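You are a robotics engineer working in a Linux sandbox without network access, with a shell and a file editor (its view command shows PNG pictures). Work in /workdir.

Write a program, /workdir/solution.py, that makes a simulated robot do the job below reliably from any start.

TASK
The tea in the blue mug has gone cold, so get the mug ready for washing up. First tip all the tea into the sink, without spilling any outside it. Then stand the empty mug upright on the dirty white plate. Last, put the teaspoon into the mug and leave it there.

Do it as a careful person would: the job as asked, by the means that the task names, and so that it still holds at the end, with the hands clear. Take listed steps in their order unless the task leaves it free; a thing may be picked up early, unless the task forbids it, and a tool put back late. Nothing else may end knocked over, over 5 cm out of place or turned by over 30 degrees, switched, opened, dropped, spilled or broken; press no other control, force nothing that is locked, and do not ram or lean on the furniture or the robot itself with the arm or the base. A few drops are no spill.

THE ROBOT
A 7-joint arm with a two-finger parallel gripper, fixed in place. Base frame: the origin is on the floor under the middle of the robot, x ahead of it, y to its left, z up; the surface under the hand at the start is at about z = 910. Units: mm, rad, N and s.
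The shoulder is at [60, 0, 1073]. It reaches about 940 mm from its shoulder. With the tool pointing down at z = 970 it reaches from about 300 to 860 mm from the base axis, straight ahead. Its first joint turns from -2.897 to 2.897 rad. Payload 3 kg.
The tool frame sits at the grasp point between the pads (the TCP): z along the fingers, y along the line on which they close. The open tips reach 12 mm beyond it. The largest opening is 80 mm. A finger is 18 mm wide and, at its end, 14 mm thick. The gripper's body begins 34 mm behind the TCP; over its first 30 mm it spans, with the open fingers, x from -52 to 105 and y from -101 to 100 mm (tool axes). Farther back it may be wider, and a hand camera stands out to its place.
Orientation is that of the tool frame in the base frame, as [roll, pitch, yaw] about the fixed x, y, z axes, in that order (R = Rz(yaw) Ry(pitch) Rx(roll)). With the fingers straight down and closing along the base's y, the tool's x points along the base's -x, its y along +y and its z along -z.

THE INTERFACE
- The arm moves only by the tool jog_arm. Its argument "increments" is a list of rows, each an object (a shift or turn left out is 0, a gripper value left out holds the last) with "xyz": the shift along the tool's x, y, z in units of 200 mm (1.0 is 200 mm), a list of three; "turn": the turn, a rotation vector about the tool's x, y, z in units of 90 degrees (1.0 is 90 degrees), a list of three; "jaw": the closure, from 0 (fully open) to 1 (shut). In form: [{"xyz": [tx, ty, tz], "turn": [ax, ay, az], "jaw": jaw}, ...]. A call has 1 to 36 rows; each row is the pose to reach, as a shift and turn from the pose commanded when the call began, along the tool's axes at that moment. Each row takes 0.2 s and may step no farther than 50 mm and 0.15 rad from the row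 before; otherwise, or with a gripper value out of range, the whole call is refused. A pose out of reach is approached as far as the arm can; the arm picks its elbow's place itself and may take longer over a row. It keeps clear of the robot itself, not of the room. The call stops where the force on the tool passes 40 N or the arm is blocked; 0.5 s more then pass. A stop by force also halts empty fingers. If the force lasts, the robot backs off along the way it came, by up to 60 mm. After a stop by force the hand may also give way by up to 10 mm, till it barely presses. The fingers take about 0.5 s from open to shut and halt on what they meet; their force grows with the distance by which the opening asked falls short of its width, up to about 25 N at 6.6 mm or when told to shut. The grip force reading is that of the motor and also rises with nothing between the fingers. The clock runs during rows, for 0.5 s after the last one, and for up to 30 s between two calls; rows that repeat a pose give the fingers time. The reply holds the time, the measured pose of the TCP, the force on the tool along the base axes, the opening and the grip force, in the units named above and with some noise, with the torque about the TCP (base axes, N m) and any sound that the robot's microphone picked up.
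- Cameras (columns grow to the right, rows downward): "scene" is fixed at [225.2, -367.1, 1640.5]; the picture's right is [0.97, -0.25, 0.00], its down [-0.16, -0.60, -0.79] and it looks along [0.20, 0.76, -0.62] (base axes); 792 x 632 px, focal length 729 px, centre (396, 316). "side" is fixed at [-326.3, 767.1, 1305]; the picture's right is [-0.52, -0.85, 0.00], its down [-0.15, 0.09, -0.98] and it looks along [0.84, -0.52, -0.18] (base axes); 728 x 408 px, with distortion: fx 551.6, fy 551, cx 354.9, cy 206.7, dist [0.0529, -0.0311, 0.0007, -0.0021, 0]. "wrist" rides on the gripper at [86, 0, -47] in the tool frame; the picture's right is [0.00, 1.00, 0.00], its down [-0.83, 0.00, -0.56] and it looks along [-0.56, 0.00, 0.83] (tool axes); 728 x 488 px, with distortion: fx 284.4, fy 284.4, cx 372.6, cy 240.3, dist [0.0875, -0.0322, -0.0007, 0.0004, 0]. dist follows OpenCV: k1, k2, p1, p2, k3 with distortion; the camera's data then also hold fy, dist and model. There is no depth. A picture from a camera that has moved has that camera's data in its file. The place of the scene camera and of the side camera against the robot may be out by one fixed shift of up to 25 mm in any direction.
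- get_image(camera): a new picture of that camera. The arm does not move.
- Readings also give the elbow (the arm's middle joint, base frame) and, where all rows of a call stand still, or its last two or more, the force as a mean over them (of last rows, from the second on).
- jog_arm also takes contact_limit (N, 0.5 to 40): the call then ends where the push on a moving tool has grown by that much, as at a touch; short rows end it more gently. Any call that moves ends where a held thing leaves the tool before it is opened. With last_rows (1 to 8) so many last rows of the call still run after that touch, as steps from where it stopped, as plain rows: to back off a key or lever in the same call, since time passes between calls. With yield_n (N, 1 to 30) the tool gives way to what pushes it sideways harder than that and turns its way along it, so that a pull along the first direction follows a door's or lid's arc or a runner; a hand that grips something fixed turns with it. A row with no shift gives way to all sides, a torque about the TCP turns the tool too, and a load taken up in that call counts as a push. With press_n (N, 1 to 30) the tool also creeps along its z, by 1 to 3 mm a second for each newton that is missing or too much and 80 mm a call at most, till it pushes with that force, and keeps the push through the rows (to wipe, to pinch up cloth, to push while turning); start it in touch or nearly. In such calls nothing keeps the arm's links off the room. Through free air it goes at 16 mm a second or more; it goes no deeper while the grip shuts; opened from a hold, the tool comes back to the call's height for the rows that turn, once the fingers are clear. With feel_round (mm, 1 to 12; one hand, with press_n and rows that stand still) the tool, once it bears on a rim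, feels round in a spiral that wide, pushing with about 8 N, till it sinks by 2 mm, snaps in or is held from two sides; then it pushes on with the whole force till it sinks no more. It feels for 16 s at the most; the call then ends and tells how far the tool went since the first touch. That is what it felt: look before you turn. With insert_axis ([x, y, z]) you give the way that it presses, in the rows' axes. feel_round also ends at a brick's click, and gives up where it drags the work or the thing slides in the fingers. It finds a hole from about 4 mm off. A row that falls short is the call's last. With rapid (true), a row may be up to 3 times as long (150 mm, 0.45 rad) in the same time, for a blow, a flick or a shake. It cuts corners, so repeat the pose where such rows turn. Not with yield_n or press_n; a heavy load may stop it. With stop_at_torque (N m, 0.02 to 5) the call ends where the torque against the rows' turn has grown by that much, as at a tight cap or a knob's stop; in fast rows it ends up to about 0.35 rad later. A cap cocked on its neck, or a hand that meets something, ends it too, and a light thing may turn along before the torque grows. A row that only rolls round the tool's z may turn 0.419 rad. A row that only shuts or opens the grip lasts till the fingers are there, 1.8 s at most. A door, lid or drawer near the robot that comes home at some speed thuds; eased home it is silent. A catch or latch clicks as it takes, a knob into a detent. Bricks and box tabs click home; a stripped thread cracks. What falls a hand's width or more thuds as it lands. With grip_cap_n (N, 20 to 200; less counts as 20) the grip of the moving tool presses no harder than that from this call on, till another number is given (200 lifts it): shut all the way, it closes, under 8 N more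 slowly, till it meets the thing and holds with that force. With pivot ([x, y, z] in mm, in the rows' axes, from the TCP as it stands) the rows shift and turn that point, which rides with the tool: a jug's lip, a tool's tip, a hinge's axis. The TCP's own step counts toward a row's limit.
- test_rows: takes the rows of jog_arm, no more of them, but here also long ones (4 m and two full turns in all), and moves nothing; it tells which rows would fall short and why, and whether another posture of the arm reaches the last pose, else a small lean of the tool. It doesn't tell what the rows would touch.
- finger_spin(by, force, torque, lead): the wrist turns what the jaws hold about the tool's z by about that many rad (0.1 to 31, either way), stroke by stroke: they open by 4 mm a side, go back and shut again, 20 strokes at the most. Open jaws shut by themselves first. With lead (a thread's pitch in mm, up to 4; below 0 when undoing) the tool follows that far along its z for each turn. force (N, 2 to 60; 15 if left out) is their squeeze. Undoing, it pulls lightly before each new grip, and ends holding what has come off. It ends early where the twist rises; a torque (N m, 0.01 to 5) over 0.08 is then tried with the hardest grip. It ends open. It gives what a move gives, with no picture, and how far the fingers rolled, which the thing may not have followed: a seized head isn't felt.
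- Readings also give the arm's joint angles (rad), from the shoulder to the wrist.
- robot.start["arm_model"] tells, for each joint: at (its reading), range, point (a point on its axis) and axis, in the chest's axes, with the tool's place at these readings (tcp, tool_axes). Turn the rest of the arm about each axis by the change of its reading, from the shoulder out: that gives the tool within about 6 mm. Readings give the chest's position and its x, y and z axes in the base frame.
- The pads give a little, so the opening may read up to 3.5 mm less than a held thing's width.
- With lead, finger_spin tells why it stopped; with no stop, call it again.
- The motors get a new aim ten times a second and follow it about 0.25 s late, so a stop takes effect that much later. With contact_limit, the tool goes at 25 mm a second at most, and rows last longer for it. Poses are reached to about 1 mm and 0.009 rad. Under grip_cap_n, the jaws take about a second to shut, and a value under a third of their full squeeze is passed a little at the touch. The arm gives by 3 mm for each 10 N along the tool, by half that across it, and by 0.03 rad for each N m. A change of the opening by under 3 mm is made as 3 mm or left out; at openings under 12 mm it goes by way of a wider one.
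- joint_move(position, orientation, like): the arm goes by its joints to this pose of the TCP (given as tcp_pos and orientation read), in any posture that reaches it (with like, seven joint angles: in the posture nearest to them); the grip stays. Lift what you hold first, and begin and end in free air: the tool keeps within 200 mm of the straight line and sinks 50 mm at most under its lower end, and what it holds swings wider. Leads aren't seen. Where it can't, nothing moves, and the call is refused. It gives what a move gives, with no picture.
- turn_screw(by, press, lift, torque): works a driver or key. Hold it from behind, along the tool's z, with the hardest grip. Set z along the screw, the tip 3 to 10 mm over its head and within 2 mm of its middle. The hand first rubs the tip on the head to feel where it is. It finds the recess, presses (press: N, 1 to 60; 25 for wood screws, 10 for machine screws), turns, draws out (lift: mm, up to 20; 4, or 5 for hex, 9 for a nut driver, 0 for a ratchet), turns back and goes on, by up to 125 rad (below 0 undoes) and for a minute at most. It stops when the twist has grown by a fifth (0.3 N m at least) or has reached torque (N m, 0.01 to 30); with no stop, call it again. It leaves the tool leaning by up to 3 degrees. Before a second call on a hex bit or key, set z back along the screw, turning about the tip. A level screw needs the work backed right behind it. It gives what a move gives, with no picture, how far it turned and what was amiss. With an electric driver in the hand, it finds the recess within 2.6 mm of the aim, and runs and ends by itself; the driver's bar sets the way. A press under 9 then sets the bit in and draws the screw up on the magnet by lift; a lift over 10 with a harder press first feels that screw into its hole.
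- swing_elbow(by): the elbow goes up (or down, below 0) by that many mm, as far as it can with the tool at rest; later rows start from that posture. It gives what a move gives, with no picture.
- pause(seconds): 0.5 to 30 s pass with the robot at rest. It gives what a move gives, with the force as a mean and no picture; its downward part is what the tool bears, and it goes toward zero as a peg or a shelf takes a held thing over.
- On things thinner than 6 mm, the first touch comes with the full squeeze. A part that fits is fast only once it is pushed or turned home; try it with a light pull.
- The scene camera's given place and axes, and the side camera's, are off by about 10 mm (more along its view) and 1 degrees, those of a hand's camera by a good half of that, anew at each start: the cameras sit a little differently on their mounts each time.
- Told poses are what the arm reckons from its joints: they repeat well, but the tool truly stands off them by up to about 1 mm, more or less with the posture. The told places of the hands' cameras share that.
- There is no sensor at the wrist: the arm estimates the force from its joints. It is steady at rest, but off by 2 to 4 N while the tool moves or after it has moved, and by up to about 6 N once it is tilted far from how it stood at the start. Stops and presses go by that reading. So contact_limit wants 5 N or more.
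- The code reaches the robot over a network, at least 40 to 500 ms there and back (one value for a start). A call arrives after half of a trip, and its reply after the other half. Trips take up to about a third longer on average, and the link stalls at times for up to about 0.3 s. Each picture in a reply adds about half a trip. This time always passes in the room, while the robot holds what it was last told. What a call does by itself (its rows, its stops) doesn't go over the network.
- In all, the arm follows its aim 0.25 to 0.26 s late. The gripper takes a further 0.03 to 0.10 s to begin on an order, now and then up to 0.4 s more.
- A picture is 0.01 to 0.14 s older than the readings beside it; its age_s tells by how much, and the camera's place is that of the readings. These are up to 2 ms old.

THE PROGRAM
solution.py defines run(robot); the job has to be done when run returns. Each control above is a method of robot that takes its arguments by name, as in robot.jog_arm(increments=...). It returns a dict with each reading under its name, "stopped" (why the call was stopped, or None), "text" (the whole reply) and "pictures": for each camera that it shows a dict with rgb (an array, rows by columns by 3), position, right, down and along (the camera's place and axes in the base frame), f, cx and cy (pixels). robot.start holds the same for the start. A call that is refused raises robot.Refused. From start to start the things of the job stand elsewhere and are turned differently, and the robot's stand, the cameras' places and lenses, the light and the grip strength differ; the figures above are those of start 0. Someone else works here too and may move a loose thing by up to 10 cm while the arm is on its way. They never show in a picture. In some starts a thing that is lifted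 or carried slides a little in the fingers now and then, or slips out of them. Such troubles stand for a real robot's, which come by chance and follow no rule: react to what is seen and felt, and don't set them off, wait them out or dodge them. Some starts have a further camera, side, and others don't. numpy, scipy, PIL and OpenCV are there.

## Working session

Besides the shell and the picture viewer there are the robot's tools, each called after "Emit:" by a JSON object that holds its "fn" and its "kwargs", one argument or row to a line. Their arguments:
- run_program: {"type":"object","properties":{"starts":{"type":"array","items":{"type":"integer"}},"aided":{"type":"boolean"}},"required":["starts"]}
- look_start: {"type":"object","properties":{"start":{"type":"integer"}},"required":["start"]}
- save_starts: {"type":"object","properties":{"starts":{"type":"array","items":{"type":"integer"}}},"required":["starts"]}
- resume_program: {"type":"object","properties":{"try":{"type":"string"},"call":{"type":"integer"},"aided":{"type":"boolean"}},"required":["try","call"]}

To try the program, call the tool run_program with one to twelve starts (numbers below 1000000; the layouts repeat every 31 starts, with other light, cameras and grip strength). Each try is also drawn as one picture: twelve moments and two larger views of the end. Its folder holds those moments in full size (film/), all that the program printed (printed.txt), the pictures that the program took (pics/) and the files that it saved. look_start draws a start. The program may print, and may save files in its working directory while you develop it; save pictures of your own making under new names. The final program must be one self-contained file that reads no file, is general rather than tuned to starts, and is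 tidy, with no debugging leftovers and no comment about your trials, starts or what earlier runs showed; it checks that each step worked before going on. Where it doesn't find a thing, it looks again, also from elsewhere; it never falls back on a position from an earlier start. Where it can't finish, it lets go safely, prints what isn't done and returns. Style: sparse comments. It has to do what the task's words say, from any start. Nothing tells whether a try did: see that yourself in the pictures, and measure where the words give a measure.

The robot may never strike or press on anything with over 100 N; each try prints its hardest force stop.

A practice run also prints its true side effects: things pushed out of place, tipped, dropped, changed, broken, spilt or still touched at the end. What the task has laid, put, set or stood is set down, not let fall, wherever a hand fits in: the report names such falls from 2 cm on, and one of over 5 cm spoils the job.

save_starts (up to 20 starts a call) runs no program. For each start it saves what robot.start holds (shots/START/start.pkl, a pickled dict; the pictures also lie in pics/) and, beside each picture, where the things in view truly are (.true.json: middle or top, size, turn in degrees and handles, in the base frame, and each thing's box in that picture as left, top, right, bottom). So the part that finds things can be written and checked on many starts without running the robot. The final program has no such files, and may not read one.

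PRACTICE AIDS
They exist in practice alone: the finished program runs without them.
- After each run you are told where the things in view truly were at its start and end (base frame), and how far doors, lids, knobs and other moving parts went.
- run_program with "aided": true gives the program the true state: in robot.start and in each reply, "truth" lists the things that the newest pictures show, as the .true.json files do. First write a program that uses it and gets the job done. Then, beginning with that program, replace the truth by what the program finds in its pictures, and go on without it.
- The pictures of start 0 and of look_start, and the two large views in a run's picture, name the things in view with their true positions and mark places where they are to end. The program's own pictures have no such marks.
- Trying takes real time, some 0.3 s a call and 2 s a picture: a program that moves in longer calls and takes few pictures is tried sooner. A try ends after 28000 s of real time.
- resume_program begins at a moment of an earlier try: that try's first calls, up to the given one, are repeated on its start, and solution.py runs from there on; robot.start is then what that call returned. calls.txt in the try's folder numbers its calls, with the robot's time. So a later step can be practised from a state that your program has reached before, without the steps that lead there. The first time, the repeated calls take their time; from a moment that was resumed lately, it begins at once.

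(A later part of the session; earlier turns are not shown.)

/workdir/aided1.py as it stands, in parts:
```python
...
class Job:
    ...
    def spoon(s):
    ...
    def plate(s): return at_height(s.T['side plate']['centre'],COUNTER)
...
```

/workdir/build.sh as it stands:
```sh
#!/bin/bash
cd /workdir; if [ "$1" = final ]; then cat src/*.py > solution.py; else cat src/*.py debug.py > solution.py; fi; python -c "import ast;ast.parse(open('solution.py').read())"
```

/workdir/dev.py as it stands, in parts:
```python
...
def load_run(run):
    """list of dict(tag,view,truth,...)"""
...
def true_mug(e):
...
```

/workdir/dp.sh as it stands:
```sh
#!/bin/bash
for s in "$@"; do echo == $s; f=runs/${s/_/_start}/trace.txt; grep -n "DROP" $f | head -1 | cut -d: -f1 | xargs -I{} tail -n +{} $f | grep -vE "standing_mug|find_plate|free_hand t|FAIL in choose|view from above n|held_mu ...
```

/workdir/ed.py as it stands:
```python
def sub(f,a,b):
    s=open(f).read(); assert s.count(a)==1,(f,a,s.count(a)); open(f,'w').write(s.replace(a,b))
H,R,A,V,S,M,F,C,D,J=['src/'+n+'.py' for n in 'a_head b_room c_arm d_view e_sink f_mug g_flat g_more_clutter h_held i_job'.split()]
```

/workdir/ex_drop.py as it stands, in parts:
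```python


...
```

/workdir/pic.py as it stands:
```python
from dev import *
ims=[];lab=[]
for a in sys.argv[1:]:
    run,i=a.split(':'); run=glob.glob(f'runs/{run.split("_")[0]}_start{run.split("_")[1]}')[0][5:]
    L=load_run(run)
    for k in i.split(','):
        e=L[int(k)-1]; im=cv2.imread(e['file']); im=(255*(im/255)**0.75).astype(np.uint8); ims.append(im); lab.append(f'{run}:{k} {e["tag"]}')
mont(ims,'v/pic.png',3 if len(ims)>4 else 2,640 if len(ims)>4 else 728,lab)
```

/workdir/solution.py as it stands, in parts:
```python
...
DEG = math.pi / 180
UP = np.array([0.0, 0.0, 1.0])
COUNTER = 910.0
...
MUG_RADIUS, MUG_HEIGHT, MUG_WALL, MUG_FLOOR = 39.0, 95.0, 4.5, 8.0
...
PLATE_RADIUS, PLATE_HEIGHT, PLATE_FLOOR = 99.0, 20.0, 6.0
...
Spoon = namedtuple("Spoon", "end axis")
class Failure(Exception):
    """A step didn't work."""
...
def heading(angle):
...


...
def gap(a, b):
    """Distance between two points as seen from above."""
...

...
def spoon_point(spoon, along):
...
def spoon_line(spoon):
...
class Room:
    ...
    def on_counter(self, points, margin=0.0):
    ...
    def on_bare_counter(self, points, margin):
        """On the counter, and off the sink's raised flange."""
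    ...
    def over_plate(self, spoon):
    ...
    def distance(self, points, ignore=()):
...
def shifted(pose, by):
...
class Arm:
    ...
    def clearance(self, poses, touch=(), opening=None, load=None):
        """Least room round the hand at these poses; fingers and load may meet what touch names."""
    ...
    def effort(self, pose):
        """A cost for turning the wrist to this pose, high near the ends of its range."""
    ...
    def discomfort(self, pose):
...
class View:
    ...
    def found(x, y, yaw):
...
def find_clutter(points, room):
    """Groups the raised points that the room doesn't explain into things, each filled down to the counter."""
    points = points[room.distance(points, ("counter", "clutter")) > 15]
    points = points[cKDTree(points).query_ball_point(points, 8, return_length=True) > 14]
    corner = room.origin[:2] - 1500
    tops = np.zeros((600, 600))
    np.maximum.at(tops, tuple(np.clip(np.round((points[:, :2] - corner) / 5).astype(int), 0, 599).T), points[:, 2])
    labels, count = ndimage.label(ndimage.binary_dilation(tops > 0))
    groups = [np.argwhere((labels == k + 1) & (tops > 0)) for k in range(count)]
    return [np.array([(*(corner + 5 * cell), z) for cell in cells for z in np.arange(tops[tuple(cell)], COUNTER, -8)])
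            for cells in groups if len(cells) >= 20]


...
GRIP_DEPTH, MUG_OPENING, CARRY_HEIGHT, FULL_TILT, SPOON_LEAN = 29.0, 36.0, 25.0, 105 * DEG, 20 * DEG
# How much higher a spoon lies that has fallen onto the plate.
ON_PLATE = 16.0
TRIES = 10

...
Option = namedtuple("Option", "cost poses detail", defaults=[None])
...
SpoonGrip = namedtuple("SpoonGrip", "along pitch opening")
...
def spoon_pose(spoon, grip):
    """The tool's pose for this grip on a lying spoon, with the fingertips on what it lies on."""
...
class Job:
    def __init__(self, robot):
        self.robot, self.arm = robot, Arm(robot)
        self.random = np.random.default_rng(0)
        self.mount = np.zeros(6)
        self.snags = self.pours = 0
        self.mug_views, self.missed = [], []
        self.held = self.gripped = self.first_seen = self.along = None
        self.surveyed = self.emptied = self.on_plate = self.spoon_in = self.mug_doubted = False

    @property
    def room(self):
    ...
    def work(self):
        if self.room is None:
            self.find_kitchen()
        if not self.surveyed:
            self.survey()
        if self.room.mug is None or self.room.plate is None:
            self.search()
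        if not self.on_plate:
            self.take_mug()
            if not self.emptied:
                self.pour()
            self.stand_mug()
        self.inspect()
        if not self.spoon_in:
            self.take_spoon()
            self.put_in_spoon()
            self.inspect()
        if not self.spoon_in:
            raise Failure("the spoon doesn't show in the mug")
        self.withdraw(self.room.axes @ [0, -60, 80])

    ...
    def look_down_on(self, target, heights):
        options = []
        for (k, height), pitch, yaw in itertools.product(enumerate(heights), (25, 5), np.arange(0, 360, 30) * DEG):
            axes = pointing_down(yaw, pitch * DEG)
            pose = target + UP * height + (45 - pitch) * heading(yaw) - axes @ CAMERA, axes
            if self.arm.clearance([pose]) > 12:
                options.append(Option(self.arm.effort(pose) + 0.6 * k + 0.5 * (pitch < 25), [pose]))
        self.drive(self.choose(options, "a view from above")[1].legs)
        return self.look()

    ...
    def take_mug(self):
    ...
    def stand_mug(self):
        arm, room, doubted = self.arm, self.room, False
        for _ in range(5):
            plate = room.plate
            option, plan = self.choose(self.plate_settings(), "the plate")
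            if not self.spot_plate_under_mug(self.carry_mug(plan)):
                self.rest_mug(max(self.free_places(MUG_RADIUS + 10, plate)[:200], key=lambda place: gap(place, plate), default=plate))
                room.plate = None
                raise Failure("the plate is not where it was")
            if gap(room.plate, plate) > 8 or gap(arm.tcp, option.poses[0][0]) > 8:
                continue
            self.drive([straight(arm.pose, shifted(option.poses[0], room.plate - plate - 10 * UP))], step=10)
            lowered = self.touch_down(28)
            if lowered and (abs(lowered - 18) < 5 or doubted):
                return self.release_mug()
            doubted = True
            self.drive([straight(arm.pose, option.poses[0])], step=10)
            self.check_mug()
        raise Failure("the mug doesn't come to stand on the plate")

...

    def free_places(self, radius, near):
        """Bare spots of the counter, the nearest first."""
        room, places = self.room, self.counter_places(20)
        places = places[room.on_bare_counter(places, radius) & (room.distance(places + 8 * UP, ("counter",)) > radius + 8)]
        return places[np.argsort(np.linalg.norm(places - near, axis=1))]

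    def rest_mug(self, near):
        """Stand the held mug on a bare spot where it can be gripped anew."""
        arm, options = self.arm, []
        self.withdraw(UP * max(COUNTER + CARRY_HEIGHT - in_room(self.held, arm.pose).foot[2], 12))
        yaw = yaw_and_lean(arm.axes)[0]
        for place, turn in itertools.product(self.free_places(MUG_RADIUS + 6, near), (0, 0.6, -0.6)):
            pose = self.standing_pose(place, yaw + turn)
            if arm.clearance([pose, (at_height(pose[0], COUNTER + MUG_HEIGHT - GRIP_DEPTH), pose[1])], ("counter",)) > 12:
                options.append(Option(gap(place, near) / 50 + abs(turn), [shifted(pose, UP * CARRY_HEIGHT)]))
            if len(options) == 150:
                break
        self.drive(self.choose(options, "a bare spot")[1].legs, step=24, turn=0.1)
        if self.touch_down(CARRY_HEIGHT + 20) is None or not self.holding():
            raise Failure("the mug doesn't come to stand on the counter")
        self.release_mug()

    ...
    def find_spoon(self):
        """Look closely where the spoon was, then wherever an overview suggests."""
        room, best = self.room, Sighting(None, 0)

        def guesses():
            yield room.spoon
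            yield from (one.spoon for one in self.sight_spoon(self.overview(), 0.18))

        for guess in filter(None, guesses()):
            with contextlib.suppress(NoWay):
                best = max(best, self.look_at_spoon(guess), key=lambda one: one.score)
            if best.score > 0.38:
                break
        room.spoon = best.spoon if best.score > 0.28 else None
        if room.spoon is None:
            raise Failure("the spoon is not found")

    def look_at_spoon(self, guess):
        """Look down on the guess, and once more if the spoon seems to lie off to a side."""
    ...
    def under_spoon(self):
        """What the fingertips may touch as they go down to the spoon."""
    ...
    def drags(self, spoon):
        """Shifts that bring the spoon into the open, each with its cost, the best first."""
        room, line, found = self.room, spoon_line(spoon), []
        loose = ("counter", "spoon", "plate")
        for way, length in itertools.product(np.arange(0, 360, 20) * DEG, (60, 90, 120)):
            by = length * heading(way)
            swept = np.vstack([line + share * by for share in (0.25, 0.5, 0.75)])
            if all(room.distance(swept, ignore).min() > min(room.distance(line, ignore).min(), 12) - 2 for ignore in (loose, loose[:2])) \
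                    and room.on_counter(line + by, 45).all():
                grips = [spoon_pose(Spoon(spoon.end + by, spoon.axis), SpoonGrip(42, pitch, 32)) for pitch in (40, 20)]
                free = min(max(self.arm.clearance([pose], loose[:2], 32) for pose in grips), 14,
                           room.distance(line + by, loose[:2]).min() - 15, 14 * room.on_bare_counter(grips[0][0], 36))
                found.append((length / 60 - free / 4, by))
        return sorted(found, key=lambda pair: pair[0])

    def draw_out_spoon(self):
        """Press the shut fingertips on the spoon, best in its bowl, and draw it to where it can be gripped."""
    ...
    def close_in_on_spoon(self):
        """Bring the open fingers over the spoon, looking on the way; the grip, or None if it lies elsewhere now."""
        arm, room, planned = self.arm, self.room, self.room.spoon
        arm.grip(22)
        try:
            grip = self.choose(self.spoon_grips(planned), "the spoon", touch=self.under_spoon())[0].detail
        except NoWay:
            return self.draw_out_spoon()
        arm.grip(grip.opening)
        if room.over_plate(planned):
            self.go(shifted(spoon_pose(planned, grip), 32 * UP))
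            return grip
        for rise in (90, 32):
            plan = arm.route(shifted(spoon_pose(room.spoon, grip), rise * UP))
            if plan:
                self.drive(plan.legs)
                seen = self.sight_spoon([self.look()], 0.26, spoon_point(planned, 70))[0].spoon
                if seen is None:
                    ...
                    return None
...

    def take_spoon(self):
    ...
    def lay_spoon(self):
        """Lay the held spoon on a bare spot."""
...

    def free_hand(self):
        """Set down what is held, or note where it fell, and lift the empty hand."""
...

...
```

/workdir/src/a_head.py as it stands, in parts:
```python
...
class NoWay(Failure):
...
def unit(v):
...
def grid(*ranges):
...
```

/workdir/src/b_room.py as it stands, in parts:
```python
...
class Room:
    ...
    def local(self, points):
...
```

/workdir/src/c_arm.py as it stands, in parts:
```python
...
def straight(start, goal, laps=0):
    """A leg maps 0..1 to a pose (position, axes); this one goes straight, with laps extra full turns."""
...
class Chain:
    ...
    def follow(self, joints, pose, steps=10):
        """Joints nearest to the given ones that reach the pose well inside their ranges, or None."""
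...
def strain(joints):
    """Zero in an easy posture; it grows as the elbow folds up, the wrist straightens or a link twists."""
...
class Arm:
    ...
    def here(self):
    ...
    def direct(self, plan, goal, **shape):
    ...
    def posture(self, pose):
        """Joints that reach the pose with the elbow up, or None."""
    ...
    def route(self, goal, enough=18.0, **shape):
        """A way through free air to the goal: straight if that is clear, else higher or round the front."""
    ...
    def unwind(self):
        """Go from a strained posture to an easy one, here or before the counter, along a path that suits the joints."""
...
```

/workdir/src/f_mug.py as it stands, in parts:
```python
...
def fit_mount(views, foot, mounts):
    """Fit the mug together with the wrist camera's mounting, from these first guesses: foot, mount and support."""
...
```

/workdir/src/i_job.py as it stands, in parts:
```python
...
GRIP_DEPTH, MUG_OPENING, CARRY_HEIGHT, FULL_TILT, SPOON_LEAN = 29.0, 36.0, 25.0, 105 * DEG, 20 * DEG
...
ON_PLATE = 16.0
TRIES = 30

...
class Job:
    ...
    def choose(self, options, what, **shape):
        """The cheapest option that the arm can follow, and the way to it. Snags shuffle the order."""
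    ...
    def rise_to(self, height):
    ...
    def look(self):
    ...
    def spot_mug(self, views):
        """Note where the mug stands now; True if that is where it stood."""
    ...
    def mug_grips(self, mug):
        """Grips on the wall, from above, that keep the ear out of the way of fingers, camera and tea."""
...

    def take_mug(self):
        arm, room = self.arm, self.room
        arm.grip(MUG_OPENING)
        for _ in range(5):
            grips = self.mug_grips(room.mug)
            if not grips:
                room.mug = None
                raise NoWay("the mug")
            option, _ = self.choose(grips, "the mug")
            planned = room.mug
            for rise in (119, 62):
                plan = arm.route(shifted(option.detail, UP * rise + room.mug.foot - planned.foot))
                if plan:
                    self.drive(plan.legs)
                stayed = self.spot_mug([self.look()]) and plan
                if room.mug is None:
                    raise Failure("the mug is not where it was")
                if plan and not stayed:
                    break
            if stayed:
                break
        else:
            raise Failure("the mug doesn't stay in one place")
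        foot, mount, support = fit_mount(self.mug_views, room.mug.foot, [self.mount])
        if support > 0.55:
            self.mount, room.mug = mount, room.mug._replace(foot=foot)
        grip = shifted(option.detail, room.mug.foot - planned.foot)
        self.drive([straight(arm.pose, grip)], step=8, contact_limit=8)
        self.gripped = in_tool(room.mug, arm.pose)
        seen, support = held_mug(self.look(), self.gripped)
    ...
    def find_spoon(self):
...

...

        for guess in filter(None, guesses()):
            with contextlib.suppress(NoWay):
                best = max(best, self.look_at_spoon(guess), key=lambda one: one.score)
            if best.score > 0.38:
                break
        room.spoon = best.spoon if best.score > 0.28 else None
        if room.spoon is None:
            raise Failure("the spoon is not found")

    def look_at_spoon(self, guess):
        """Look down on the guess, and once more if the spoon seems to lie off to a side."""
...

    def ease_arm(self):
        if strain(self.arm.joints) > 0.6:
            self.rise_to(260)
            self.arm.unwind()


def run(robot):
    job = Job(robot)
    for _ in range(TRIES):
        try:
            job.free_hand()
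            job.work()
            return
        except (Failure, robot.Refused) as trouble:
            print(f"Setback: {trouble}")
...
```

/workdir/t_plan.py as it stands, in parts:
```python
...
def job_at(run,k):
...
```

View /workdir/v/pic.png

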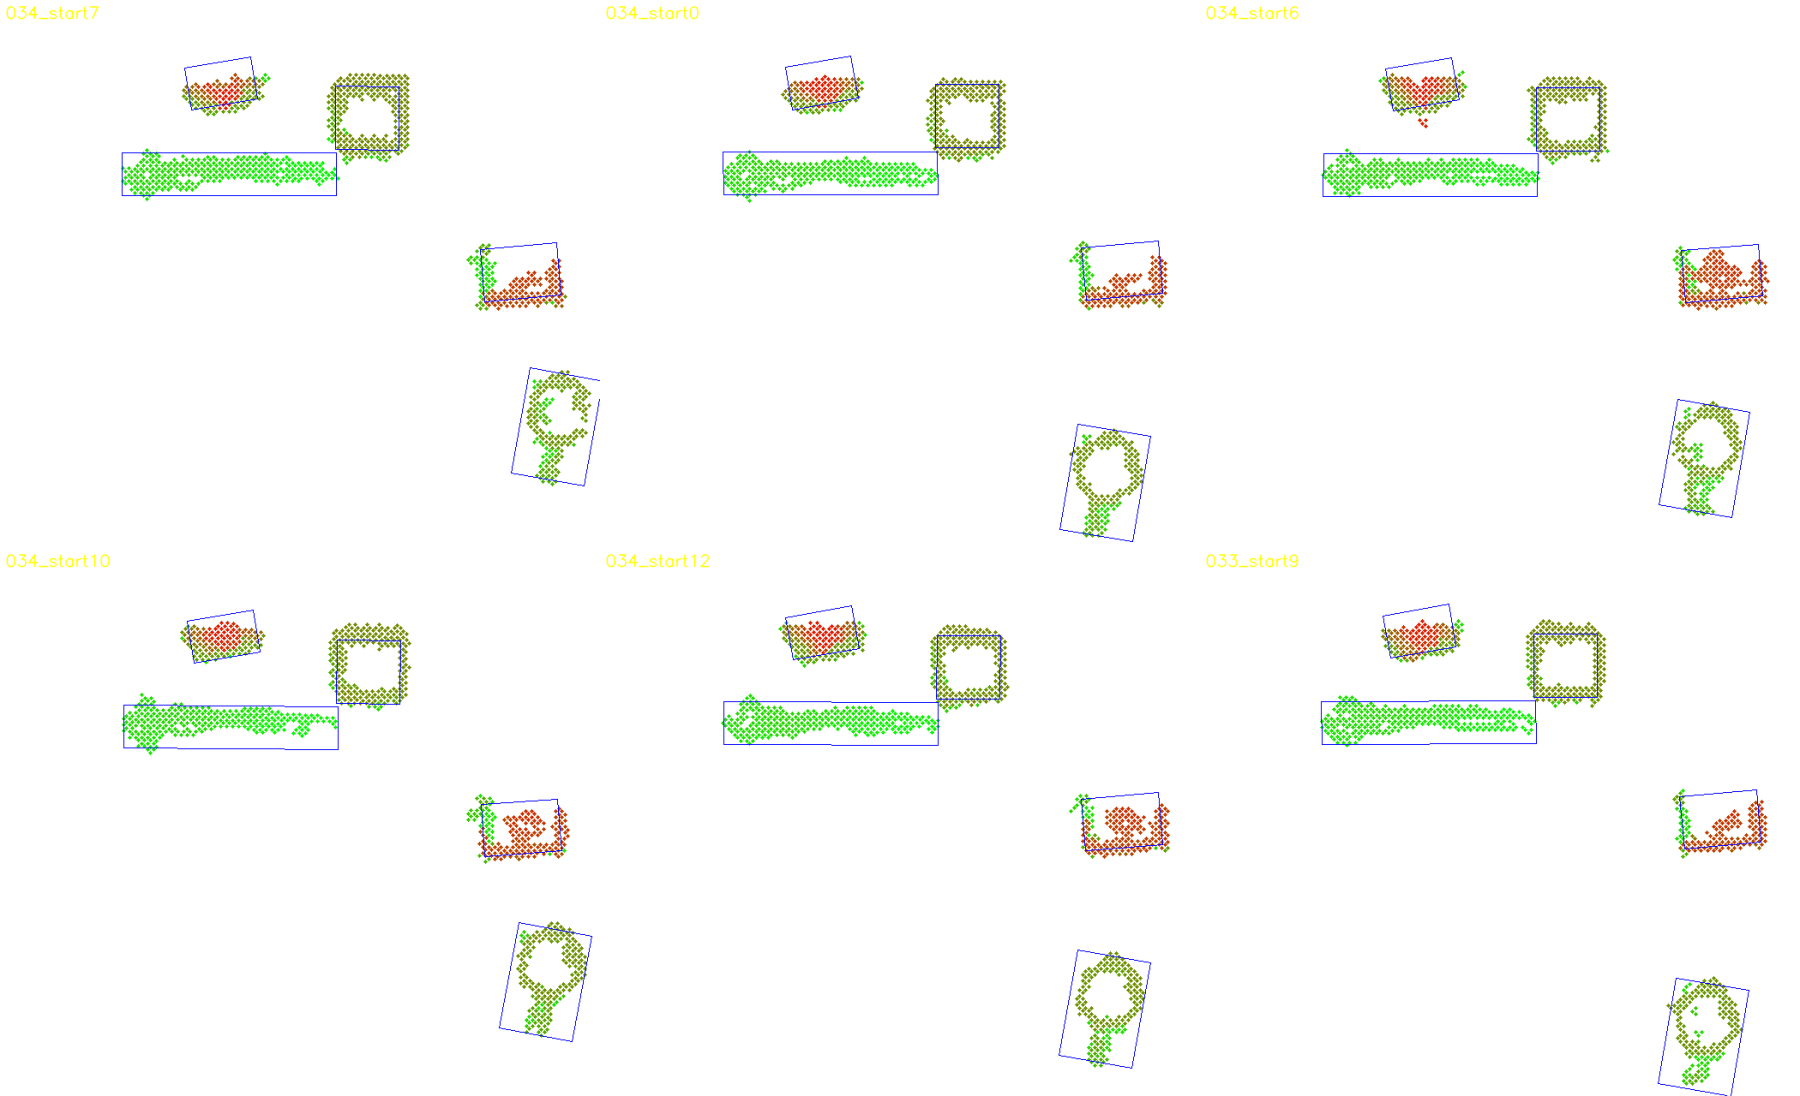

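```bash
cd /workdir && python - <<'E'
from ed import *
sub(C,'''    """Groups the raised points that the room doesn't explain into things, each filled down to the counter."""
''','''    """Group the raised points that the room doesn't explain into things, filled downward and, if tall, backward."""
''')
sub(C,'''    corner = room.origin[:2] - 1500
''','''    tall = points[points[:, 2] > COUNTER + 150]
    points = np.vstack([points] + [tall + depth * room.axes[:, 1] for depth in range(7, 57, 7)])
    corner = room.origin[:2] - 1500
''')
sub(J,'''        self.surveyed = self.emptied = self.on_plate = self.spoon_in = self.mug_doubted = False
''','''        self.surveyed = self.emptied = self.on_plate = self.spoon_in = False
        self.mug_doubted = self.plate_crowded = self.plate_cleared = False
''')
sub(J,'''        if not self.on_plate:
            self.take_mug()
''','''        if self.plate_crowded:
            self.clear_plate()
        if not self.on_plate:
            self.take_mug()
''')
sub(J,'''                self.rest_mug(max(self.free_places(MUG_RADIUS + 10, plate)[:200], key=lambda place: gap(place, plate), default=plate))
''','''                self.rest_mug(plate, ASIDE)
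''')
sub(J,'''# How much higher a spoon lies that has fallen onto the plate.
ON_PLATE = 16.0
''','''# How much higher a spoon lies that has fallen onto the plate, and how far from the plate the mug is out of the way.
ON_PLATE, ASIDE = 16.0, 250.0
''')
sub(J,'''    def free_places(self, radius, near):
        """Bare spots of the counter, the nearest first."""''','''    def free_places(self, radius, near, apart=0.0):
        """Bare spots of the counter, first those that lie this far from near."""''')
sub(J,'''np.argsort(np.linalg.norm(places - near, axis=1))]''','''np.argsort([abs(gap(place, near) - apart) for place in places])]''')
sub(J,"def rest_mug(self, near):","def rest_mug(self, near, apart=0.0):")
sub(J,"self.free_places(MUG_RADIUS + 6, near), (0","self.free_places(MUG_RADIUS + 6, near, apart), (0")
sub(J,'''                options.append(Option(gap(place, near) / 50 + abs(turn), [shifted(pose, UP * CARRY_HEIGHT)]))
''','''                cost = abs(gap(place, near) - apart) / 50 + abs(turn) + arm.discomfort(pose)
                options.append(Option(cost, [shifted(pose, UP * CARRY_HEIGHT)]))
''')
sub(J,'''        if room.spoon is None:
            raise Failure("the spoon is not found")
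''','''        if room.spoon is None:
            self.plate_crowded |= self.along is not None and not self.plate_cleared
            raise Failure("the spoon is not found")
''')
sub(J,'''        except NoWay:
            return self.draw_out_spoon()
''','''        except NoWay:
            if self.on_plate and room.over_plate(planned):
                self.plate_crowded = True
                raise
            return self.draw_out_spoon()
''')
sub(J,'''        room, line, found = self.room, spoon_line(spoon), []
        loose = ("counter", "spoon", "plate")
        for way, length in itertools.product(np.arange(0, 360, 20) * DEG, (60, 90, 120)):
            by = length * heading(way)
            swept = np.vstack([line + share * by for share in (0.25, 0.5, 0.75)])
            if all(room.distance(swept, ignore).min() > min(room.distance(line, ignore).min(), 12) - 2 for ignore in (loose, loose[:2])) \\
                    and room.on_counter(line + by, 45).all():
                grips = [spoon_pose(Spoon(spoon.end + by, spoon.axis), SpoonGrip(42, pitch, 32)) for pitch in (40, 20)]
                free = min(max(self.arm.clearance([pose], loose[:2], 32) for pose in grips), 14,
                           room.distance(line + by, loose[:2]).min() - 15, 14 * room.on_bare_counter(grips[0][0], 36))
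                found.append((length / 60 - free / 4, by))
        return sorted(found, key=lambda pair: pair[0])
''','''        room, line, under, found = self.room, spoon_line(spoon), self.under_spoon(), []
        for way, length in itertools.product(np.arange(0, 360, 20) * DEG, (60, 90, 120)):
            by = length * heading(way)
            swept = np.vstack([line + share * by for share in (0.25, 0.5, 0.75)])
            bumps = any(room.distance(swept, ignore).min() < min(room.distance(line, ignore).min(), 12) - 2
                        for ignore in (under, under + ("plate",)))
            climbs = room.over_plate(spoon) and gap(spoon_point(spoon, 114) + by, room.plate) > PLATE_RADIUS - 35
            if not bumps and not climbs and room.on_counter(line + by, 45).all():
                grips = [spoon_pose(Spoon(spoon.end + by, spoon.axis), SpoonGrip(42, pitch, 32)) for pitch in (40, 20)]
                free = min(max(self.arm.clearance([pose], under, 32) for pose in grips), 14,
                           room.distance(line + by, under).min() - 15, 14 * room.on_bare_counter(grips[0][0], 36))
                found.append((length / 60 - free / 4, by))
        return sorted(found, key=lambda pair: pair[0])
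''')
sub(J,'''    def free_hand(self):''','''    def clear_plate(self):
        """Where the spoon may have fallen beside the mug, set the mug aside and lay the spoon on the counter."""
        room, self.on_plate = self.room, False
        if gap(room.mug.foot, room.plate) < PLATE_RADIUS:
            self.take_mug()
            self.rest_mug(room.plate, ASIDE)
            room.spoon, self.missed = room.spoon or Spoon(room.plate - 70 * heading(0), heading(0)), []
        with contextlib.suppress(Failure):
            self.find_spoon()
        if room.spoon and room.over_plate(room.spoon):
            self.take_spoon()
            self.lay_spoon()
        self.plate_crowded, self.plate_cleared = False, True

    def free_hand(self):''')
sub(J,'''            if self.arm.clearance([pose]) > 12:
                options.append(Option(self.arm.effort(pose) + 0.6 * k + 0.5 * (pitch < 25), [pose]))
''','''            room_left = self.arm.clearance([pose])
            if room_left > 12:
                cost = self.arm.effort(pose) + 0.6 * k + 0.5 * (pitch < 25) + max(30 - room_left, 0) / 30
                options.append(Option(cost, [pose]))
''')
E
./build.sh && cat ex_drop.py >> solution.py; sed -i 's/^TRIES = 30/TRIES = 12/' solution.py
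```

```text
(no output)
```

Emit:
{"fn": "run_program", "kwargs": {
  "starts": [5,7,10,12,14,15,16,17],
  "aided": true
}}

```text
start 5: the program ran to its end; ended at 344 s after 130 calls; force stops 0; side effects: none; picture: runs/035_start5/film.png
truly, at the start (base frame, mm): mug middle [454.0, 353.0, 957.0], turned -60.0 degrees; sink bowl middle [257.0, 708.0, 752.0], turned -45.0 degrees; side plate middle [556.0, 170.0, 920.0], turned -132.0 degrees; teaspoon middle [651.0, 349.0, 917.0], turned -57.0 degrees; lid middle [832.0, 138.0, 1111.0], turned -40.0 degrees; dish brush middle [672.0, 459.0, 930.0], turned 135.0 degrees; soap pump middle [594.0, 630.0, 1037.0], slid to -0.0 (shut 0.0, open 13.0); lid middle [832.0, 393.0, 1017.0], turned -45.0 degrees; long life milk carton middle [832.0, 138.0, 1011.0], turned -40.0 degrees; washing-up liquid middle [740.0, 541.0, 1022.0], turned -35.0 degrees
truly, at the end (base frame, mm): mug middle [569.0, 164.0, 964.0], turned -19.0 degrees; sink bowl middle [257.0, 708.0, 752.0], turned -45.0 degrees; side plate middle [556.0, 170.0, 920.0], turned -132.0 degrees; teaspoon middle [558.0, 186.0, 985.0], turned -106.0 degrees; lid middle [832.0, 138.0, 1111.0], turned -40.0 degrees; steel milk jug middle [714.0, 2.0, 965.0], turned -145.0 degrees; long life milk carton middle [832.0, 138.0, 1011.0], turned -40.0 degrees; lid middle [832.0, 393.0, 1017.0], turned -45.0 degrees
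truly, parts that move: soap pump slides from 0 (shut) to 13 (open) mm: -0 at the start, -0 to -0 on the way, -0 at the end; tap spout turns from 0 (shut) to 60 (open) degrees: 0 at the start, 0 to 0 on the way, 0 at the end; tap lever turns from 0 (shut) to 40 (open) degrees: 0 at the start, 0 to 0 on the way, 0 at the end
Setback: test drop
Setback: the fingers didn't close on the spoon's handle

start 7: the program ran to its end; ended at 258 s after 111 calls; force stops 0; side effects: none; picture: runs/035_start7/film.png
truly, at the start (base frame, mm): mug middle [373.0, 228.0, 957.0], turned -22.0 degrees; sink bowl middle [257.0, 637.0, 752.0], turned -45.0 degrees; side plate middle [549.0, 66.0, 920.0], turned 90.0 degrees; teaspoon middle [580.0, 344.0, 917.0], turned 166.0 degrees; steel milk jug middle [735.0, -90.0, 965.0], turned -145.0 degrees; lid middle [832.0, 68.0, 1111.0], turned -40.0 degrees
truly, at the end (base frame, mm): mug middle [567.0, 62.0, 964.0], turned -19.0 degrees; sink bowl middle [257.0, 637.0, 752.0], turned -45.0 degrees; side plate middle [549.0, 66.0, 920.0], turned 90.0 degrees; teaspoon middle [554.0, 87.0, 986.0], turned -107.0 degrees; lid middle [832.0, 68.0, 1111.0], turned -40.0 degrees; steel milk jug middle [735.0, -90.0, 965.0], turned -145.0 degrees; long life milk carton middle [832.0, 68.0, 1011.0], turned -40.0 degrees
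truly, parts that move: tap spout turns from 0 (shut) to 60 (open) degrees: 0 at the start, 0 to 0 on the way, 0 at the end; soap pump slides from 0 (shut) to 13 (open) mm: -0 at the start, -0 to -0 on the way, -0 at the end; tap lever turns from 0 (shut) to 40 (open) degrees: 0 at the start, 0 to 0 on the way, 0 at the end; left service counter cupboard door turns from 0 (shut) to 94 (open) degrees: 0 at the start, 0 to 0 on the way, 0 at the end
Setback: test drop

start 10: the program ran to its end; ended at 360 s after 121 calls; force stops 0; side effects: none; picture: runs/035_start10/film.png
truly, at the start (base frame, mm): mug middle [384.0, 394.0, 957.0], turned -163.0 degrees; sink bowl middle [222.0, 673.0, 752.0], turned -45.0 degrees; side plate middle [613.0, 173.0, 920.0], turned 38.0 degrees; teaspoon middle [442.0, 289.0, 917.0], turned 30.0 degrees; tap spout middle [332.0, 783.0, 1182.0], turned to 0.0 degrees (shut 0.0, open 60.0)
truly, at the end (base frame, mm): mug middle [631.0, 179.0, 964.0], turned 26.0 degrees; sink bowl middle [222.0, 673.0, 752.0], turned -45.0 degrees; side plate middle [613.0, 173.0, 920.0], turned 38.0 degrees; teaspoon middle [604.0, 266.0, 929.0], turned -114.0 degrees; soap pump middle [559.0, 595.0, 1037.0], slid to -0.0 (shut 0.0, open 13.0); tap lever middle [429.0, 796.0, 982.0], turned to 0.0 degrees (shut 0.0, open 40.0); washing-up liquid middle [704.0, 506.0, 1022.0], turned -35.0 degrees; dish brush middle [636.0, 424.0, 930.0], turned 135.0 degrees; tap spout middle [332.0, 783.0, 1182.0], turned to 0.0 degrees (shut 0.0, open 60.0); lid middle [796.0, 358.0, 1017.0], turned -45.0 degrees; tea tin middle [796.0, 358.0, 966.0], turned -45.0 degrees
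truly, parts that move: tap spout turns from 0 (shut) to 60 (open) degrees: 0 at the start, 0 to 0 on the way, 0 at the end; soap pump slides from 0 (shut) to 13 (open) mm: -0 at the start, -0 to -0 on the way, -0 at the end; tap lever turns from 0 (shut) to 40 (open) degrees: 0 at the start, 0 to 0 on the way, 0 at the end; left service counter cupboard door turns from 0 (shut) to 94 (open) degrees: 0 at the start, 0 to 0 on the way, 0 at the end
Setback: test drop
Setback: no clear way to the spoon
Setback: no clear way to the mug
Setback: no clear way to the mug
Setback: no clear way to the mug
Setback: no clear way to the mug
Setback: no clear way to the mug
Setback: no clear way to the mug
Setback: no clear way to the mug
Setback: no clear way to the mug
Setback: no clear way to the mug
Setback: no clear way to the mug
Not done: the mug is not on the plate; the spoon is not in the mug

start 12: the program ran to its end; ended at 453 s after 199 calls; force stops 0; side effects: none; picture: runs/035_start12/film.png
truly, at the start (base frame, mm): mug middle [293.0, 297.0, 957.0], turned 132.0 degrees; sink bowl middle [186.0, 708.0, 752.0], turned -45.0 degrees; side plate middle [566.0, 247.0, 920.0], turned -148.0 degrees; teaspoon middle [472.0, 596.0, 917.0], turned -140.0 degrees; lid middle [761.0, 139.0, 1111.0], turned -40.0 degrees; steel milk jug middle [592.0, -2.0, 965.0], turned -145.0 degrees; long life milk carton middle [761.0, 139.0, 1011.0], turned -40.0 degrees
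truly, at the end (base frame, mm): mug middle [580.0, 254.0, 964.0], turned 29.0 degrees; sink bowl middle [186.0, 708.0, 752.0], turned -45.0 degrees; side plate middle [563.0, 245.0, 920.0], turned -144.0 degrees; teaspoon middle [564.0, 263.0, 985.0], turned -92.0 degrees; lid middle [761.0, 139.0, 1111.0], turned -40.0 degrees; steel milk jug middle [592.0, -2.0, 965.0], turned -145.0 degrees; long life milk carton middle [761.0, 139.0, 1011.0], turned -40.0 degrees; lid middle [761.0, 393.0, 1017.0], turned -45.0 degrees; dish brush middle [601.0, 460.0, 930.0], turned 135.0 degrees; tea tin middle [761.0, 393.0, 966.0], turned -45.0 degrees; washing-up liquid middle [669.0, 542.0, 1022.0], turned -35.0 degrees; soap pump middle [524.0, 630.0, 1037.0], slid to -0.0 (shut 0.0, open 13.0)
truly, parts that move: tap spout turns from 0 (shut) to 60 (open) degrees: 0 at the start, 0 to 0 on the way, 0 at the end; soap pump slides from 0 (shut) to 13 (open) mm: -0 at the start, -0 to -0 on the way, -0 at the end; tap lever turns from 0 (shut) to 40 (open) degrees: 0 at the start, 0 to 0 on the way, 0 at the end
Setback: test drop
Setback: no clear way to the spoon

start 14: the program ran to its end; ended at 481 s after 209 calls; force stops 0; side effects: none; picture: runs/035_start14/film.png
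truly, at the start (base frame, mm): mug middle [596.0, 398.0, 957.0], turned 117.0 degrees; sink bowl middle [328.0, 637.0, 752.0], turned -45.0 degrees; side plate middle [499.0, 165.0, 920.0], turned -42.0 degrees; teaspoon middle [432.0, 337.0, 917.0], turned 19.0 degrees
truly, at the end (base frame, mm): mug middle [520.0, 159.0, 964.0], turned -22.0 degrees; sink bowl middle [328.0, 637.0, 752.0], turned -45.0 degrees; side plate middle [501.0, 163.0, 920.0], turned -45.0 degrees; teaspoon middle [505.0, 182.0, 984.0], turned -90.0 degrees; steel milk jug middle [740.0, -66.0, 965.0], turned -145.0 degrees; dish brush middle [742.0, 389.0, 930.0], turned 135.0 degrees
truly, parts that move: tap spout turns from 0 (shut) to 60 (open) degrees: 0 at the start, 0 to 0 on the way, 0 at the end; soap pump slides from 0 (shut) to 13 (open) mm: -0 at the start, -0 to -0 on the way, -0 at the end; tap lever turns from 0 (shut) to 40 (open) degrees: 0 at the start, 0 to 0 on the way, 0 at the end; left service counter cupboard door turns from 0 (shut) to 94 (open) degrees: 0 at the start, 0 to 0 on the way, 0 at the end
Setback: test drop
Setback: the spoon is not found
Setback: the mug is not where it was
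Setback: the mug is not where it was

start 15: the program ran to its end; ended at 339 s after 129 calls; force stops 0; side effects: none; picture: runs/035_start15/film.png
truly, at the start (base frame, mm): mug middle [321.0, 351.0, 957.0], turned 145.0 degrees; sink bowl middle [257.0, 779.0, 752.0], turned -45.0 degrees; side plate middle [561.0, 257.0, 920.0], turned -83.0 degrees; teaspoon middle [483.0, 496.0, 917.0], turned 42.0 degrees
truly, at the end (base frame, mm): mug middle [560.0, 268.0, 964.0], turned 11.0 degrees; sink bowl middle [257.0, 779.0, 752.0], turned -45.0 degrees; side plate middle [561.0, 257.0, 920.0], turned -83.0 degrees; teaspoon middle [536.0, 276.0, 982.0], turned -27.0 degrees; steel milk jug middle [724.0, 130.0, 965.0], turned -145.0 degrees; lid middle [832.0, 209.0, 1111.0], turned -40.0 degrees; long life milk carton middle [832.0, 209.0, 1011.0], turned -40.0 degrees; dish brush middle [672.0, 530.0, 930.0], turned 135.0 degrees; lid middle [832.0, 464.0, 1017.0], turned -45.0 degrees
truly, parts that move: tap spout turns from 0 (shut) to 60 (open) degrees: 0 at the start, 0 to 0 on the way, 0 at the end; soap pump slides from 0 (shut) to 13 (open) mm: -0 at the start, -0 to -0 on the way, -0 at the end; tap lever turns from 0 (shut) to 40 (open) degrees: 0 at the start, 0 to 0 on the way, 0 at the end; left service counter cupboard door turns from 0 (shut) to 94 (open) degrees: 0 at the start, 0 to 0 on the way, 0 at the end
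Setback: test drop

start 16: the program ran to its end; ended at 424 s after 197 calls; force stops 0; side effects: none; picture: runs/035_start16/film.png
truly, at the start (base frame, mm): mug middle [344.0, 348.0, 957.0], turned -140.0 degrees; sink bowl middle [257.0, 708.0, 752.0], turned -45.0 degrees; side plate middle [483.0, 224.0, 920.0], turned 120.0 degrees; teaspoon middle [518.0, 471.0, 917.0], turned 97.0 degrees; tap spout middle [367.0, 818.0, 1182.0], turned to 0.0 degrees (shut 0.0, open 60.0)
truly, at the end (base frame, mm): mug middle [481.0, 203.0, 964.0], turned -62.0 degrees; sink bowl middle [257.0, 708.0, 752.0], turned -45.0 degrees; side plate middle [474.0, 219.0, 920.0], turned 115.0 degrees; teaspoon middle [466.0, 234.0, 985.0], turned -54.0 degrees; lid middle [832.0, 139.0, 1111.0], turned -40.0 degrees; steel milk jug middle [716.0, 0.0, 965.0], turned -145.0 degrees; dish brush middle [672.0, 460.0, 930.0], turned 135.0 degrees
truly, parts that move: tap spout turns from 0 (shut) to 60 (open) degrees: 0 at the start, 0 to 0 on the way, 0 at the end; soap pump slides from 0 (shut) to 13 (open) mm: -0 at the start, -0 to -0 on the way, -0 at the end; tap lever turns from 0 (shut) to 40 (open) degrees: 0 at the start, 0 to 0 on the way, 0 at the end
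Setback: the mug slid in the fingers
Setback: test drop
Setback: no clear way to the spoon

start 17: the program ran to its end; ended at 566 s after 272 calls; force stops 0; side effects: none; picture: runs/035_start17/film.png
truly, at the start (base frame, mm): mug middle [352.0, 290.0, 957.0], turned 141.0 degrees; sink bowl middle [328.0, 708.0, 752.0], turned -45.0 degrees; side plate middle [654.0, 193.0, 920.0], turned -50.0 degrees; teaspoon middle [506.0, 372.0, 917.0], turned 174.0 degrees
truly, at the end (base frame, mm): mug middle [664.0, 179.0, 964.0], turned -64.0 degrees; sink bowl middle [328.0, 708.0, 752.0], turned -45.0 degrees; side plate middle [655.0, 194.0, 920.0], turned -48.0 degrees; teaspoon middle [661.0, 214.0, 986.0], turned -104.0 degrees; lid middle [902.0, 139.0, 1111.0], turned -40.0 degrees; steel milk jug middle [723.0, -12.0, 965.0], turned -145.0 degrees; long life milk carton middle [902.0, 139.0, 1011.0], turned -40.0 degrees; lid middle [902.0, 393.0, 1017.0], turned -45.0 degrees; tea tin middle [902.0, 393.0, 966.0], turned -45.0 degrees; dish brush middle [742.0, 460.0, 930.0], turned 135.0 degrees
truly, parts that move: tap spout turns from 0 (shut) to 60 (open) degrees: 0 at the start, 0 to 0 on the way, 0 at the end; soap pump slides from 0 (shut) to 13 (open) mm: -0 at the start, -0 to -0 on the way, -0 at the end; tap lever turns from 0 (shut) to 40 (open) degrees: 0 at the start, 0 to 0 on the way, 0 at the end; left service counter cupboard door turns from 0 (shut) to 94 (open) degrees: 0 at the start, 0 to 0 on the way, 0 at the end
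Setback: the mug slid in the fingers
Setback: the mug slid in the fingers
Setback: test drop
Setback: the spoon is not found
Setback: the mug is not where it was
Setback: the mug slid in the fingers
Setback: the mug slid in the fingers
```

```bash
cd /workdir && N=30 ./dp.sh 035_10; for s in 14 17; do grep -B7 "FAIL in take_mug the mug is not" runs/035_start$s/trace.txt | cut -c1-140; done; python - <<'E'
from t_plan import *
L=load_run('035_start10'); job,v=job_at('035_start10',len(L)); arm=job.arm; arm.width=36
room=job.room; print(room.mug, room.local(room.mug.foot), room.local(arm.tcp), arm.joints, arm.clearance([arm.pose]))
o=job.mug_grips(room.mug); print(len(o))
for x in o: print(round(x.cost,1), arm.clearance(x.poses).round(), arm.discomfort(x.poses[0]), arm.route(x.poses[0]) is not None)
E
```

```text
== 035_10
32 DROP 59.34966781840251 2.817724672619812
32 UNWIND [0.63, -0.3, -0.3, 2.37, 1.21, 0.56, -1.66] [0.29, -0.64, 0.06, 2.34, 0.04, 1.44, -0.71] None 206.1
32 inspect t 206.1
33 leaning_spoon 0.27
33 take_spoon t 211.1
33 find_spoon t 211.1
34 find_spoons [605.7 267.7 910. ] -116 0.42; [718. 216.5 910. ] 148 0.29;
34 overview t 214.0
37 find_spoons [614.2 274.6 910. ] -116 0.41; [605.1 462.6 910. ] 154 0.19;
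38 find_spoons [605. 270.3 910. ] -116 0.43; [668.8 258.2 910. ] -26 0.21;
39 find_spoons [610.7 264.7 910. ] -119 0.41; [594.1 636.4 910. ] -83 0.27;
40 find_spoons [604.3 268.8 910. ] -116 0.41; [658.1 263.7 910. ] -44 0.31;
41 find_spoons [572.5 638. 910. ] -83 0.21; [635.7 679.7 910. ] 142 0.21;
42 find_spoons [479.1 545.4 910. ] -2 0.32; [622.8 603.5 910. ] -149 0.28;
42 FAIL in take_spoon no clear way to the spoon tcp [247.2 192.8 160.8] w 22.0
42 take_mug t 280.7
42 FAIL in take_mug no clear way to the mug tcp [247.2 192.8 160.8] w 36.0
42 take_mug t 286.1
42 FAIL in take_mug no clear way to the mug tcp [247.2 192.8 160.8] w 36.0
42 take_mug t 295.6
42 FAIL in take_mug no clear way to the mug tcp [247.2 192.8 160.8] w 36.0
42 take_mug t 305.2
42 FAIL in take_mug no clear way to the mug tcp [247.2 192.8 160.8] w 36.0
42 take_mug t 314.2
42 FAIL in take_mug no clear way to the mug tcp [247.2 192.8 160.8] w 36.0
42 take_mug t 323.0
42 FAIL in take_mug no clear way to the mug tcp [247.2 192.8 160.8] w 36.0
42 take_mug t 330.3
42 FAIL in take_mug no clear way to the mug tcp [247.2 192.8 160.8] w 36.0
42 take_mug t 337.9
47     held_spoon [-2.5  1.8  2.8] 0.33 w7.2
47 lay_spoon t 329.2
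47    choose a bare spot n=179 cost 1.2 legs 1 clear 24 strain 0.0  0s
47    touch_down 45.700000000000045 z 925.3 16s
47 take_mug t 344.1
47    choose the mug n=14 cost 0.6 legs 2 clear 20 strain 0.0  0s
48     standing_mug [570.4 402.1 910. ] 0.00
48  FAIL in take_mug the mug is not where it was tcp [ 285.2 -163.6   76. ] w 36.1
--
51     standing_mug [571.5 401.6 910. ] 0.86
51     find_plate [502.  162.4 910. ] 0.89
51 take_mug t 363.4
51    choose the mug n=14 cost 0.8 legs 2 clear 20 strain 0.0  0s
52     standing_mug [571.1 401.3 910. ] 0.92
52     standing_mug [571.2 401.3 910. ] 0.92
53     standing_mug [572.3 395.  910. ] 0.27
53  FAIL in take_mug the mug is not where it was tcp [299.4  12.6 127.7] w 36.1
61     held_spoon [-2.3 -1.6  8.3] 0.33 w6.0
61 lay_spoon t 358.0
61    choose a bare spot n=43 cost 0.9 legs 2 clear 30 strain 0.3  0s
61    touch_down 44.299999999999955 z 924.2 17s
61 take_mug t 376.6
61    choose the mug n=17 cost 0.5 legs 2 clear 20 strain 0.0  0s
62     standing_mug [521.9 404.6 910. ] 0.00
62  FAIL in take_mug the mug is not where it was tcp [659.7  -4.5  75.1] w 35.9
Mug(foot=array([615.1, 171.3, 916. ]), axis=array([0., 0., 1.]), ear=array([0.9, 0.4, 0. ])) [631.4 -84.6   6. ] [247.2 192.8 161.2] [ 0.9  0.7  0.2  1.1 -0.6  1.1 -1.9] 6.4445336256893455
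15
2.7 16.0 0 False
2.7 18.0 0 False
2.8 20.0 0 False
3.1 20.0 0 False
3.7 20.0 0 False
1.1 20.0 0 False
0.7 20.0 0 False
0.7 20.0 0 False
0.6 20.0 0 False
0.8 20.0 0 False
1.1 20.0 0 False
0.8 20.0 0 False
0.9 20.0 0 False
1.0 20.0 0 False
2.5 18.0 0 False
```

```bash
cd /workdir && python - <<'E'
from ed import *
sub(J,'''    def ease_arm(self):
        if strain(self.arm.joints) > 0.6:
            self.rise_to(260)
            self.arm.unwind()
''','''    def ease_arm(self):
        """Back out of a tight spot, and out of a strained posture."""
        arm = self.arm
        room_left = arm.clearance([arm.pose])
        if room_left < 15:
            ways = [100 * self.room.axes @ unit(way) for way in grid([-1, 0, 1], [-1, 0], [0, 0.3, 1]).reshape(-1, 3)]
            plans = [arm.direct(arm.here(), shifted(arm.pose, by)) for by in ways if by.any()]
            plans = [plan for plan in plans if plan and plan.clearance > room_left - 4]
            if plans:
                self.drive(max(plans, key=lambda plan: plan.clearance + arm.clearance([plan.pose]) / 10).legs, step=18)
        if strain(arm.joints) > 0.6:
            self.rise_to(260)
            arm.unwind()
''')
sub(J,'''            with contextlib.suppress(NoWay):
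                best = max(best, self.look_at_spoon(guess), key=lambda one: one.score)
            if best.score > 0.38:
                break
''','''            with contextlib.suppress(NoWay):
                seen = self.look_at_spoon(guess)
                twice = seen.spoon and best.spoon and gap(seen.spoon.end, best.spoon.end) < 15
                best = max(best, seen, key=lambda one: one.score)
                if best.score > (0.3 if twice else 0.38):
                    break
''')
sub(J,'''    def take_mug(self):
        arm, room = self.arm, self.room
        arm.grip(MUG_OPENING)
        for _ in range(5):
            grips = self.mug_grips(room.mug)
            if not grips:
                room.mug = None
                raise NoWay("the mug")
            option, _ = self.choose(grips, "the mug")
            planned = room.mug
            for rise in (119, 62):
                plan = arm.route(shifted(option.detail, UP * rise + room.mug.foot - planned.foot))
                if plan:
                    self.drive(plan.legs)
                stayed = self.spot_mug([self.look()]) and plan
                if room.mug is None:
                    raise Failure("the mug is not where it was")
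                if plan and not stayed:
                    break
            if stayed:
                break
        else:
            raise Failure("the mug doesn't stay in one place")
        foot, mount, support = fit_mount(self.mug_views, room.mug.foot, [self.mount])
        if support > 0.55:
            self.mount, room.mug = mount, room.mug._replace(foot=foot)
        grip = shifted(option.detail, room.mug.foot - planned.foot)
        self.drive([straight(arm.pose, grip)], step=8, contact_limit=8)
''','''    def close_in_on_mug(self):
        """Bring the open fingers over the mug's wall, looking on the way; the grip, or None if it stands elsewhere now."""
        arm, room, planned = self.arm, self.room, self.room.mug
        grips = self.mug_grips(planned)
        if not grips:
            room.mug = None
            raise NoWay("the mug")
        grip = self.choose(grips, "the mug")[0].detail
        for rise in (119, 62):
            plan = arm.route(shifted(grip, UP * rise + room.mug.foot - planned.foot))
            if plan:
                self.drive(plan.legs)
                stayed = self.spot_mug([self.look()])
                if room.mug is None:
                    raise Failure("the mug is not where it was")
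                if not stayed:
                    return None
        foot, mount, support = fit_mount(self.mug_views, room.mug.foot, [self.mount])
        if support > 0.55:
            self.mount, room.mug = mount, room.mug._replace(foot=foot)
        return plan and shifted(grip, room.mug.foot - planned.foot)

    def take_mug(self):
        arm, room = self.arm, self.room
        arm.grip(MUG_OPENING)
        for _ in range(5):
            grip = self.close_in_on_mug()
            if grip:
                break
        else:
            raise Failure("the mug doesn't stay in one place")
        self.drive([straight(arm.pose, grip)], step=8, contact_limit=8)
''')
E
python - <<'E'
from t_plan import *
L=load_run('035_start10'); job,v=job_at('035_start10',len(L)); arm=job.arm; arm.width=36
def drive(legs,**k):
    p=legs[-1](1); print('drive',job.room.local(p[0]),arm.clearance([p])); arm.joints=arm.chain.follow(arm.joints,p,30); arm.tcp,arm.axes=p
job.drive=drive; job.ease_arm()
print([arm.route(x.poses[0]) is not None for x in job.mug_grips(job.room.mug)])
L=load_run('035_start14')
for k in (51,52,53,54): print(k,true_mug(L[k-1]))
E
python pic.py 035_14:52,53
```

```text
drive [176.5 192.8 231.9] 40.94260648971874
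[True, True, True, True, True, True, True, True, True, True, True, True, True, True, True]
51 Mug(foot=array([567.8, 402. , 909.6]), axis=array([0., 0., 1.]), ear=array([0.9, 0.4, 0. ]))
52 Mug(foot=array([567.8, 402. , 909.6]), axis=array([0., 0., 1.]), ear=array([0.9, 0.4, 0. ]))
53 Mug(foot=array([526.5, 372.6, 909.6]), axis=array([0., 0., 1.]), ear=array([0.9, 0.4, 0. ]))
54 Mug(foot=array([526.5, 372.6, 909.6]), axis=array([0., 0., 1.]), ear=array([0.9, 0.4, 0. ]))
```

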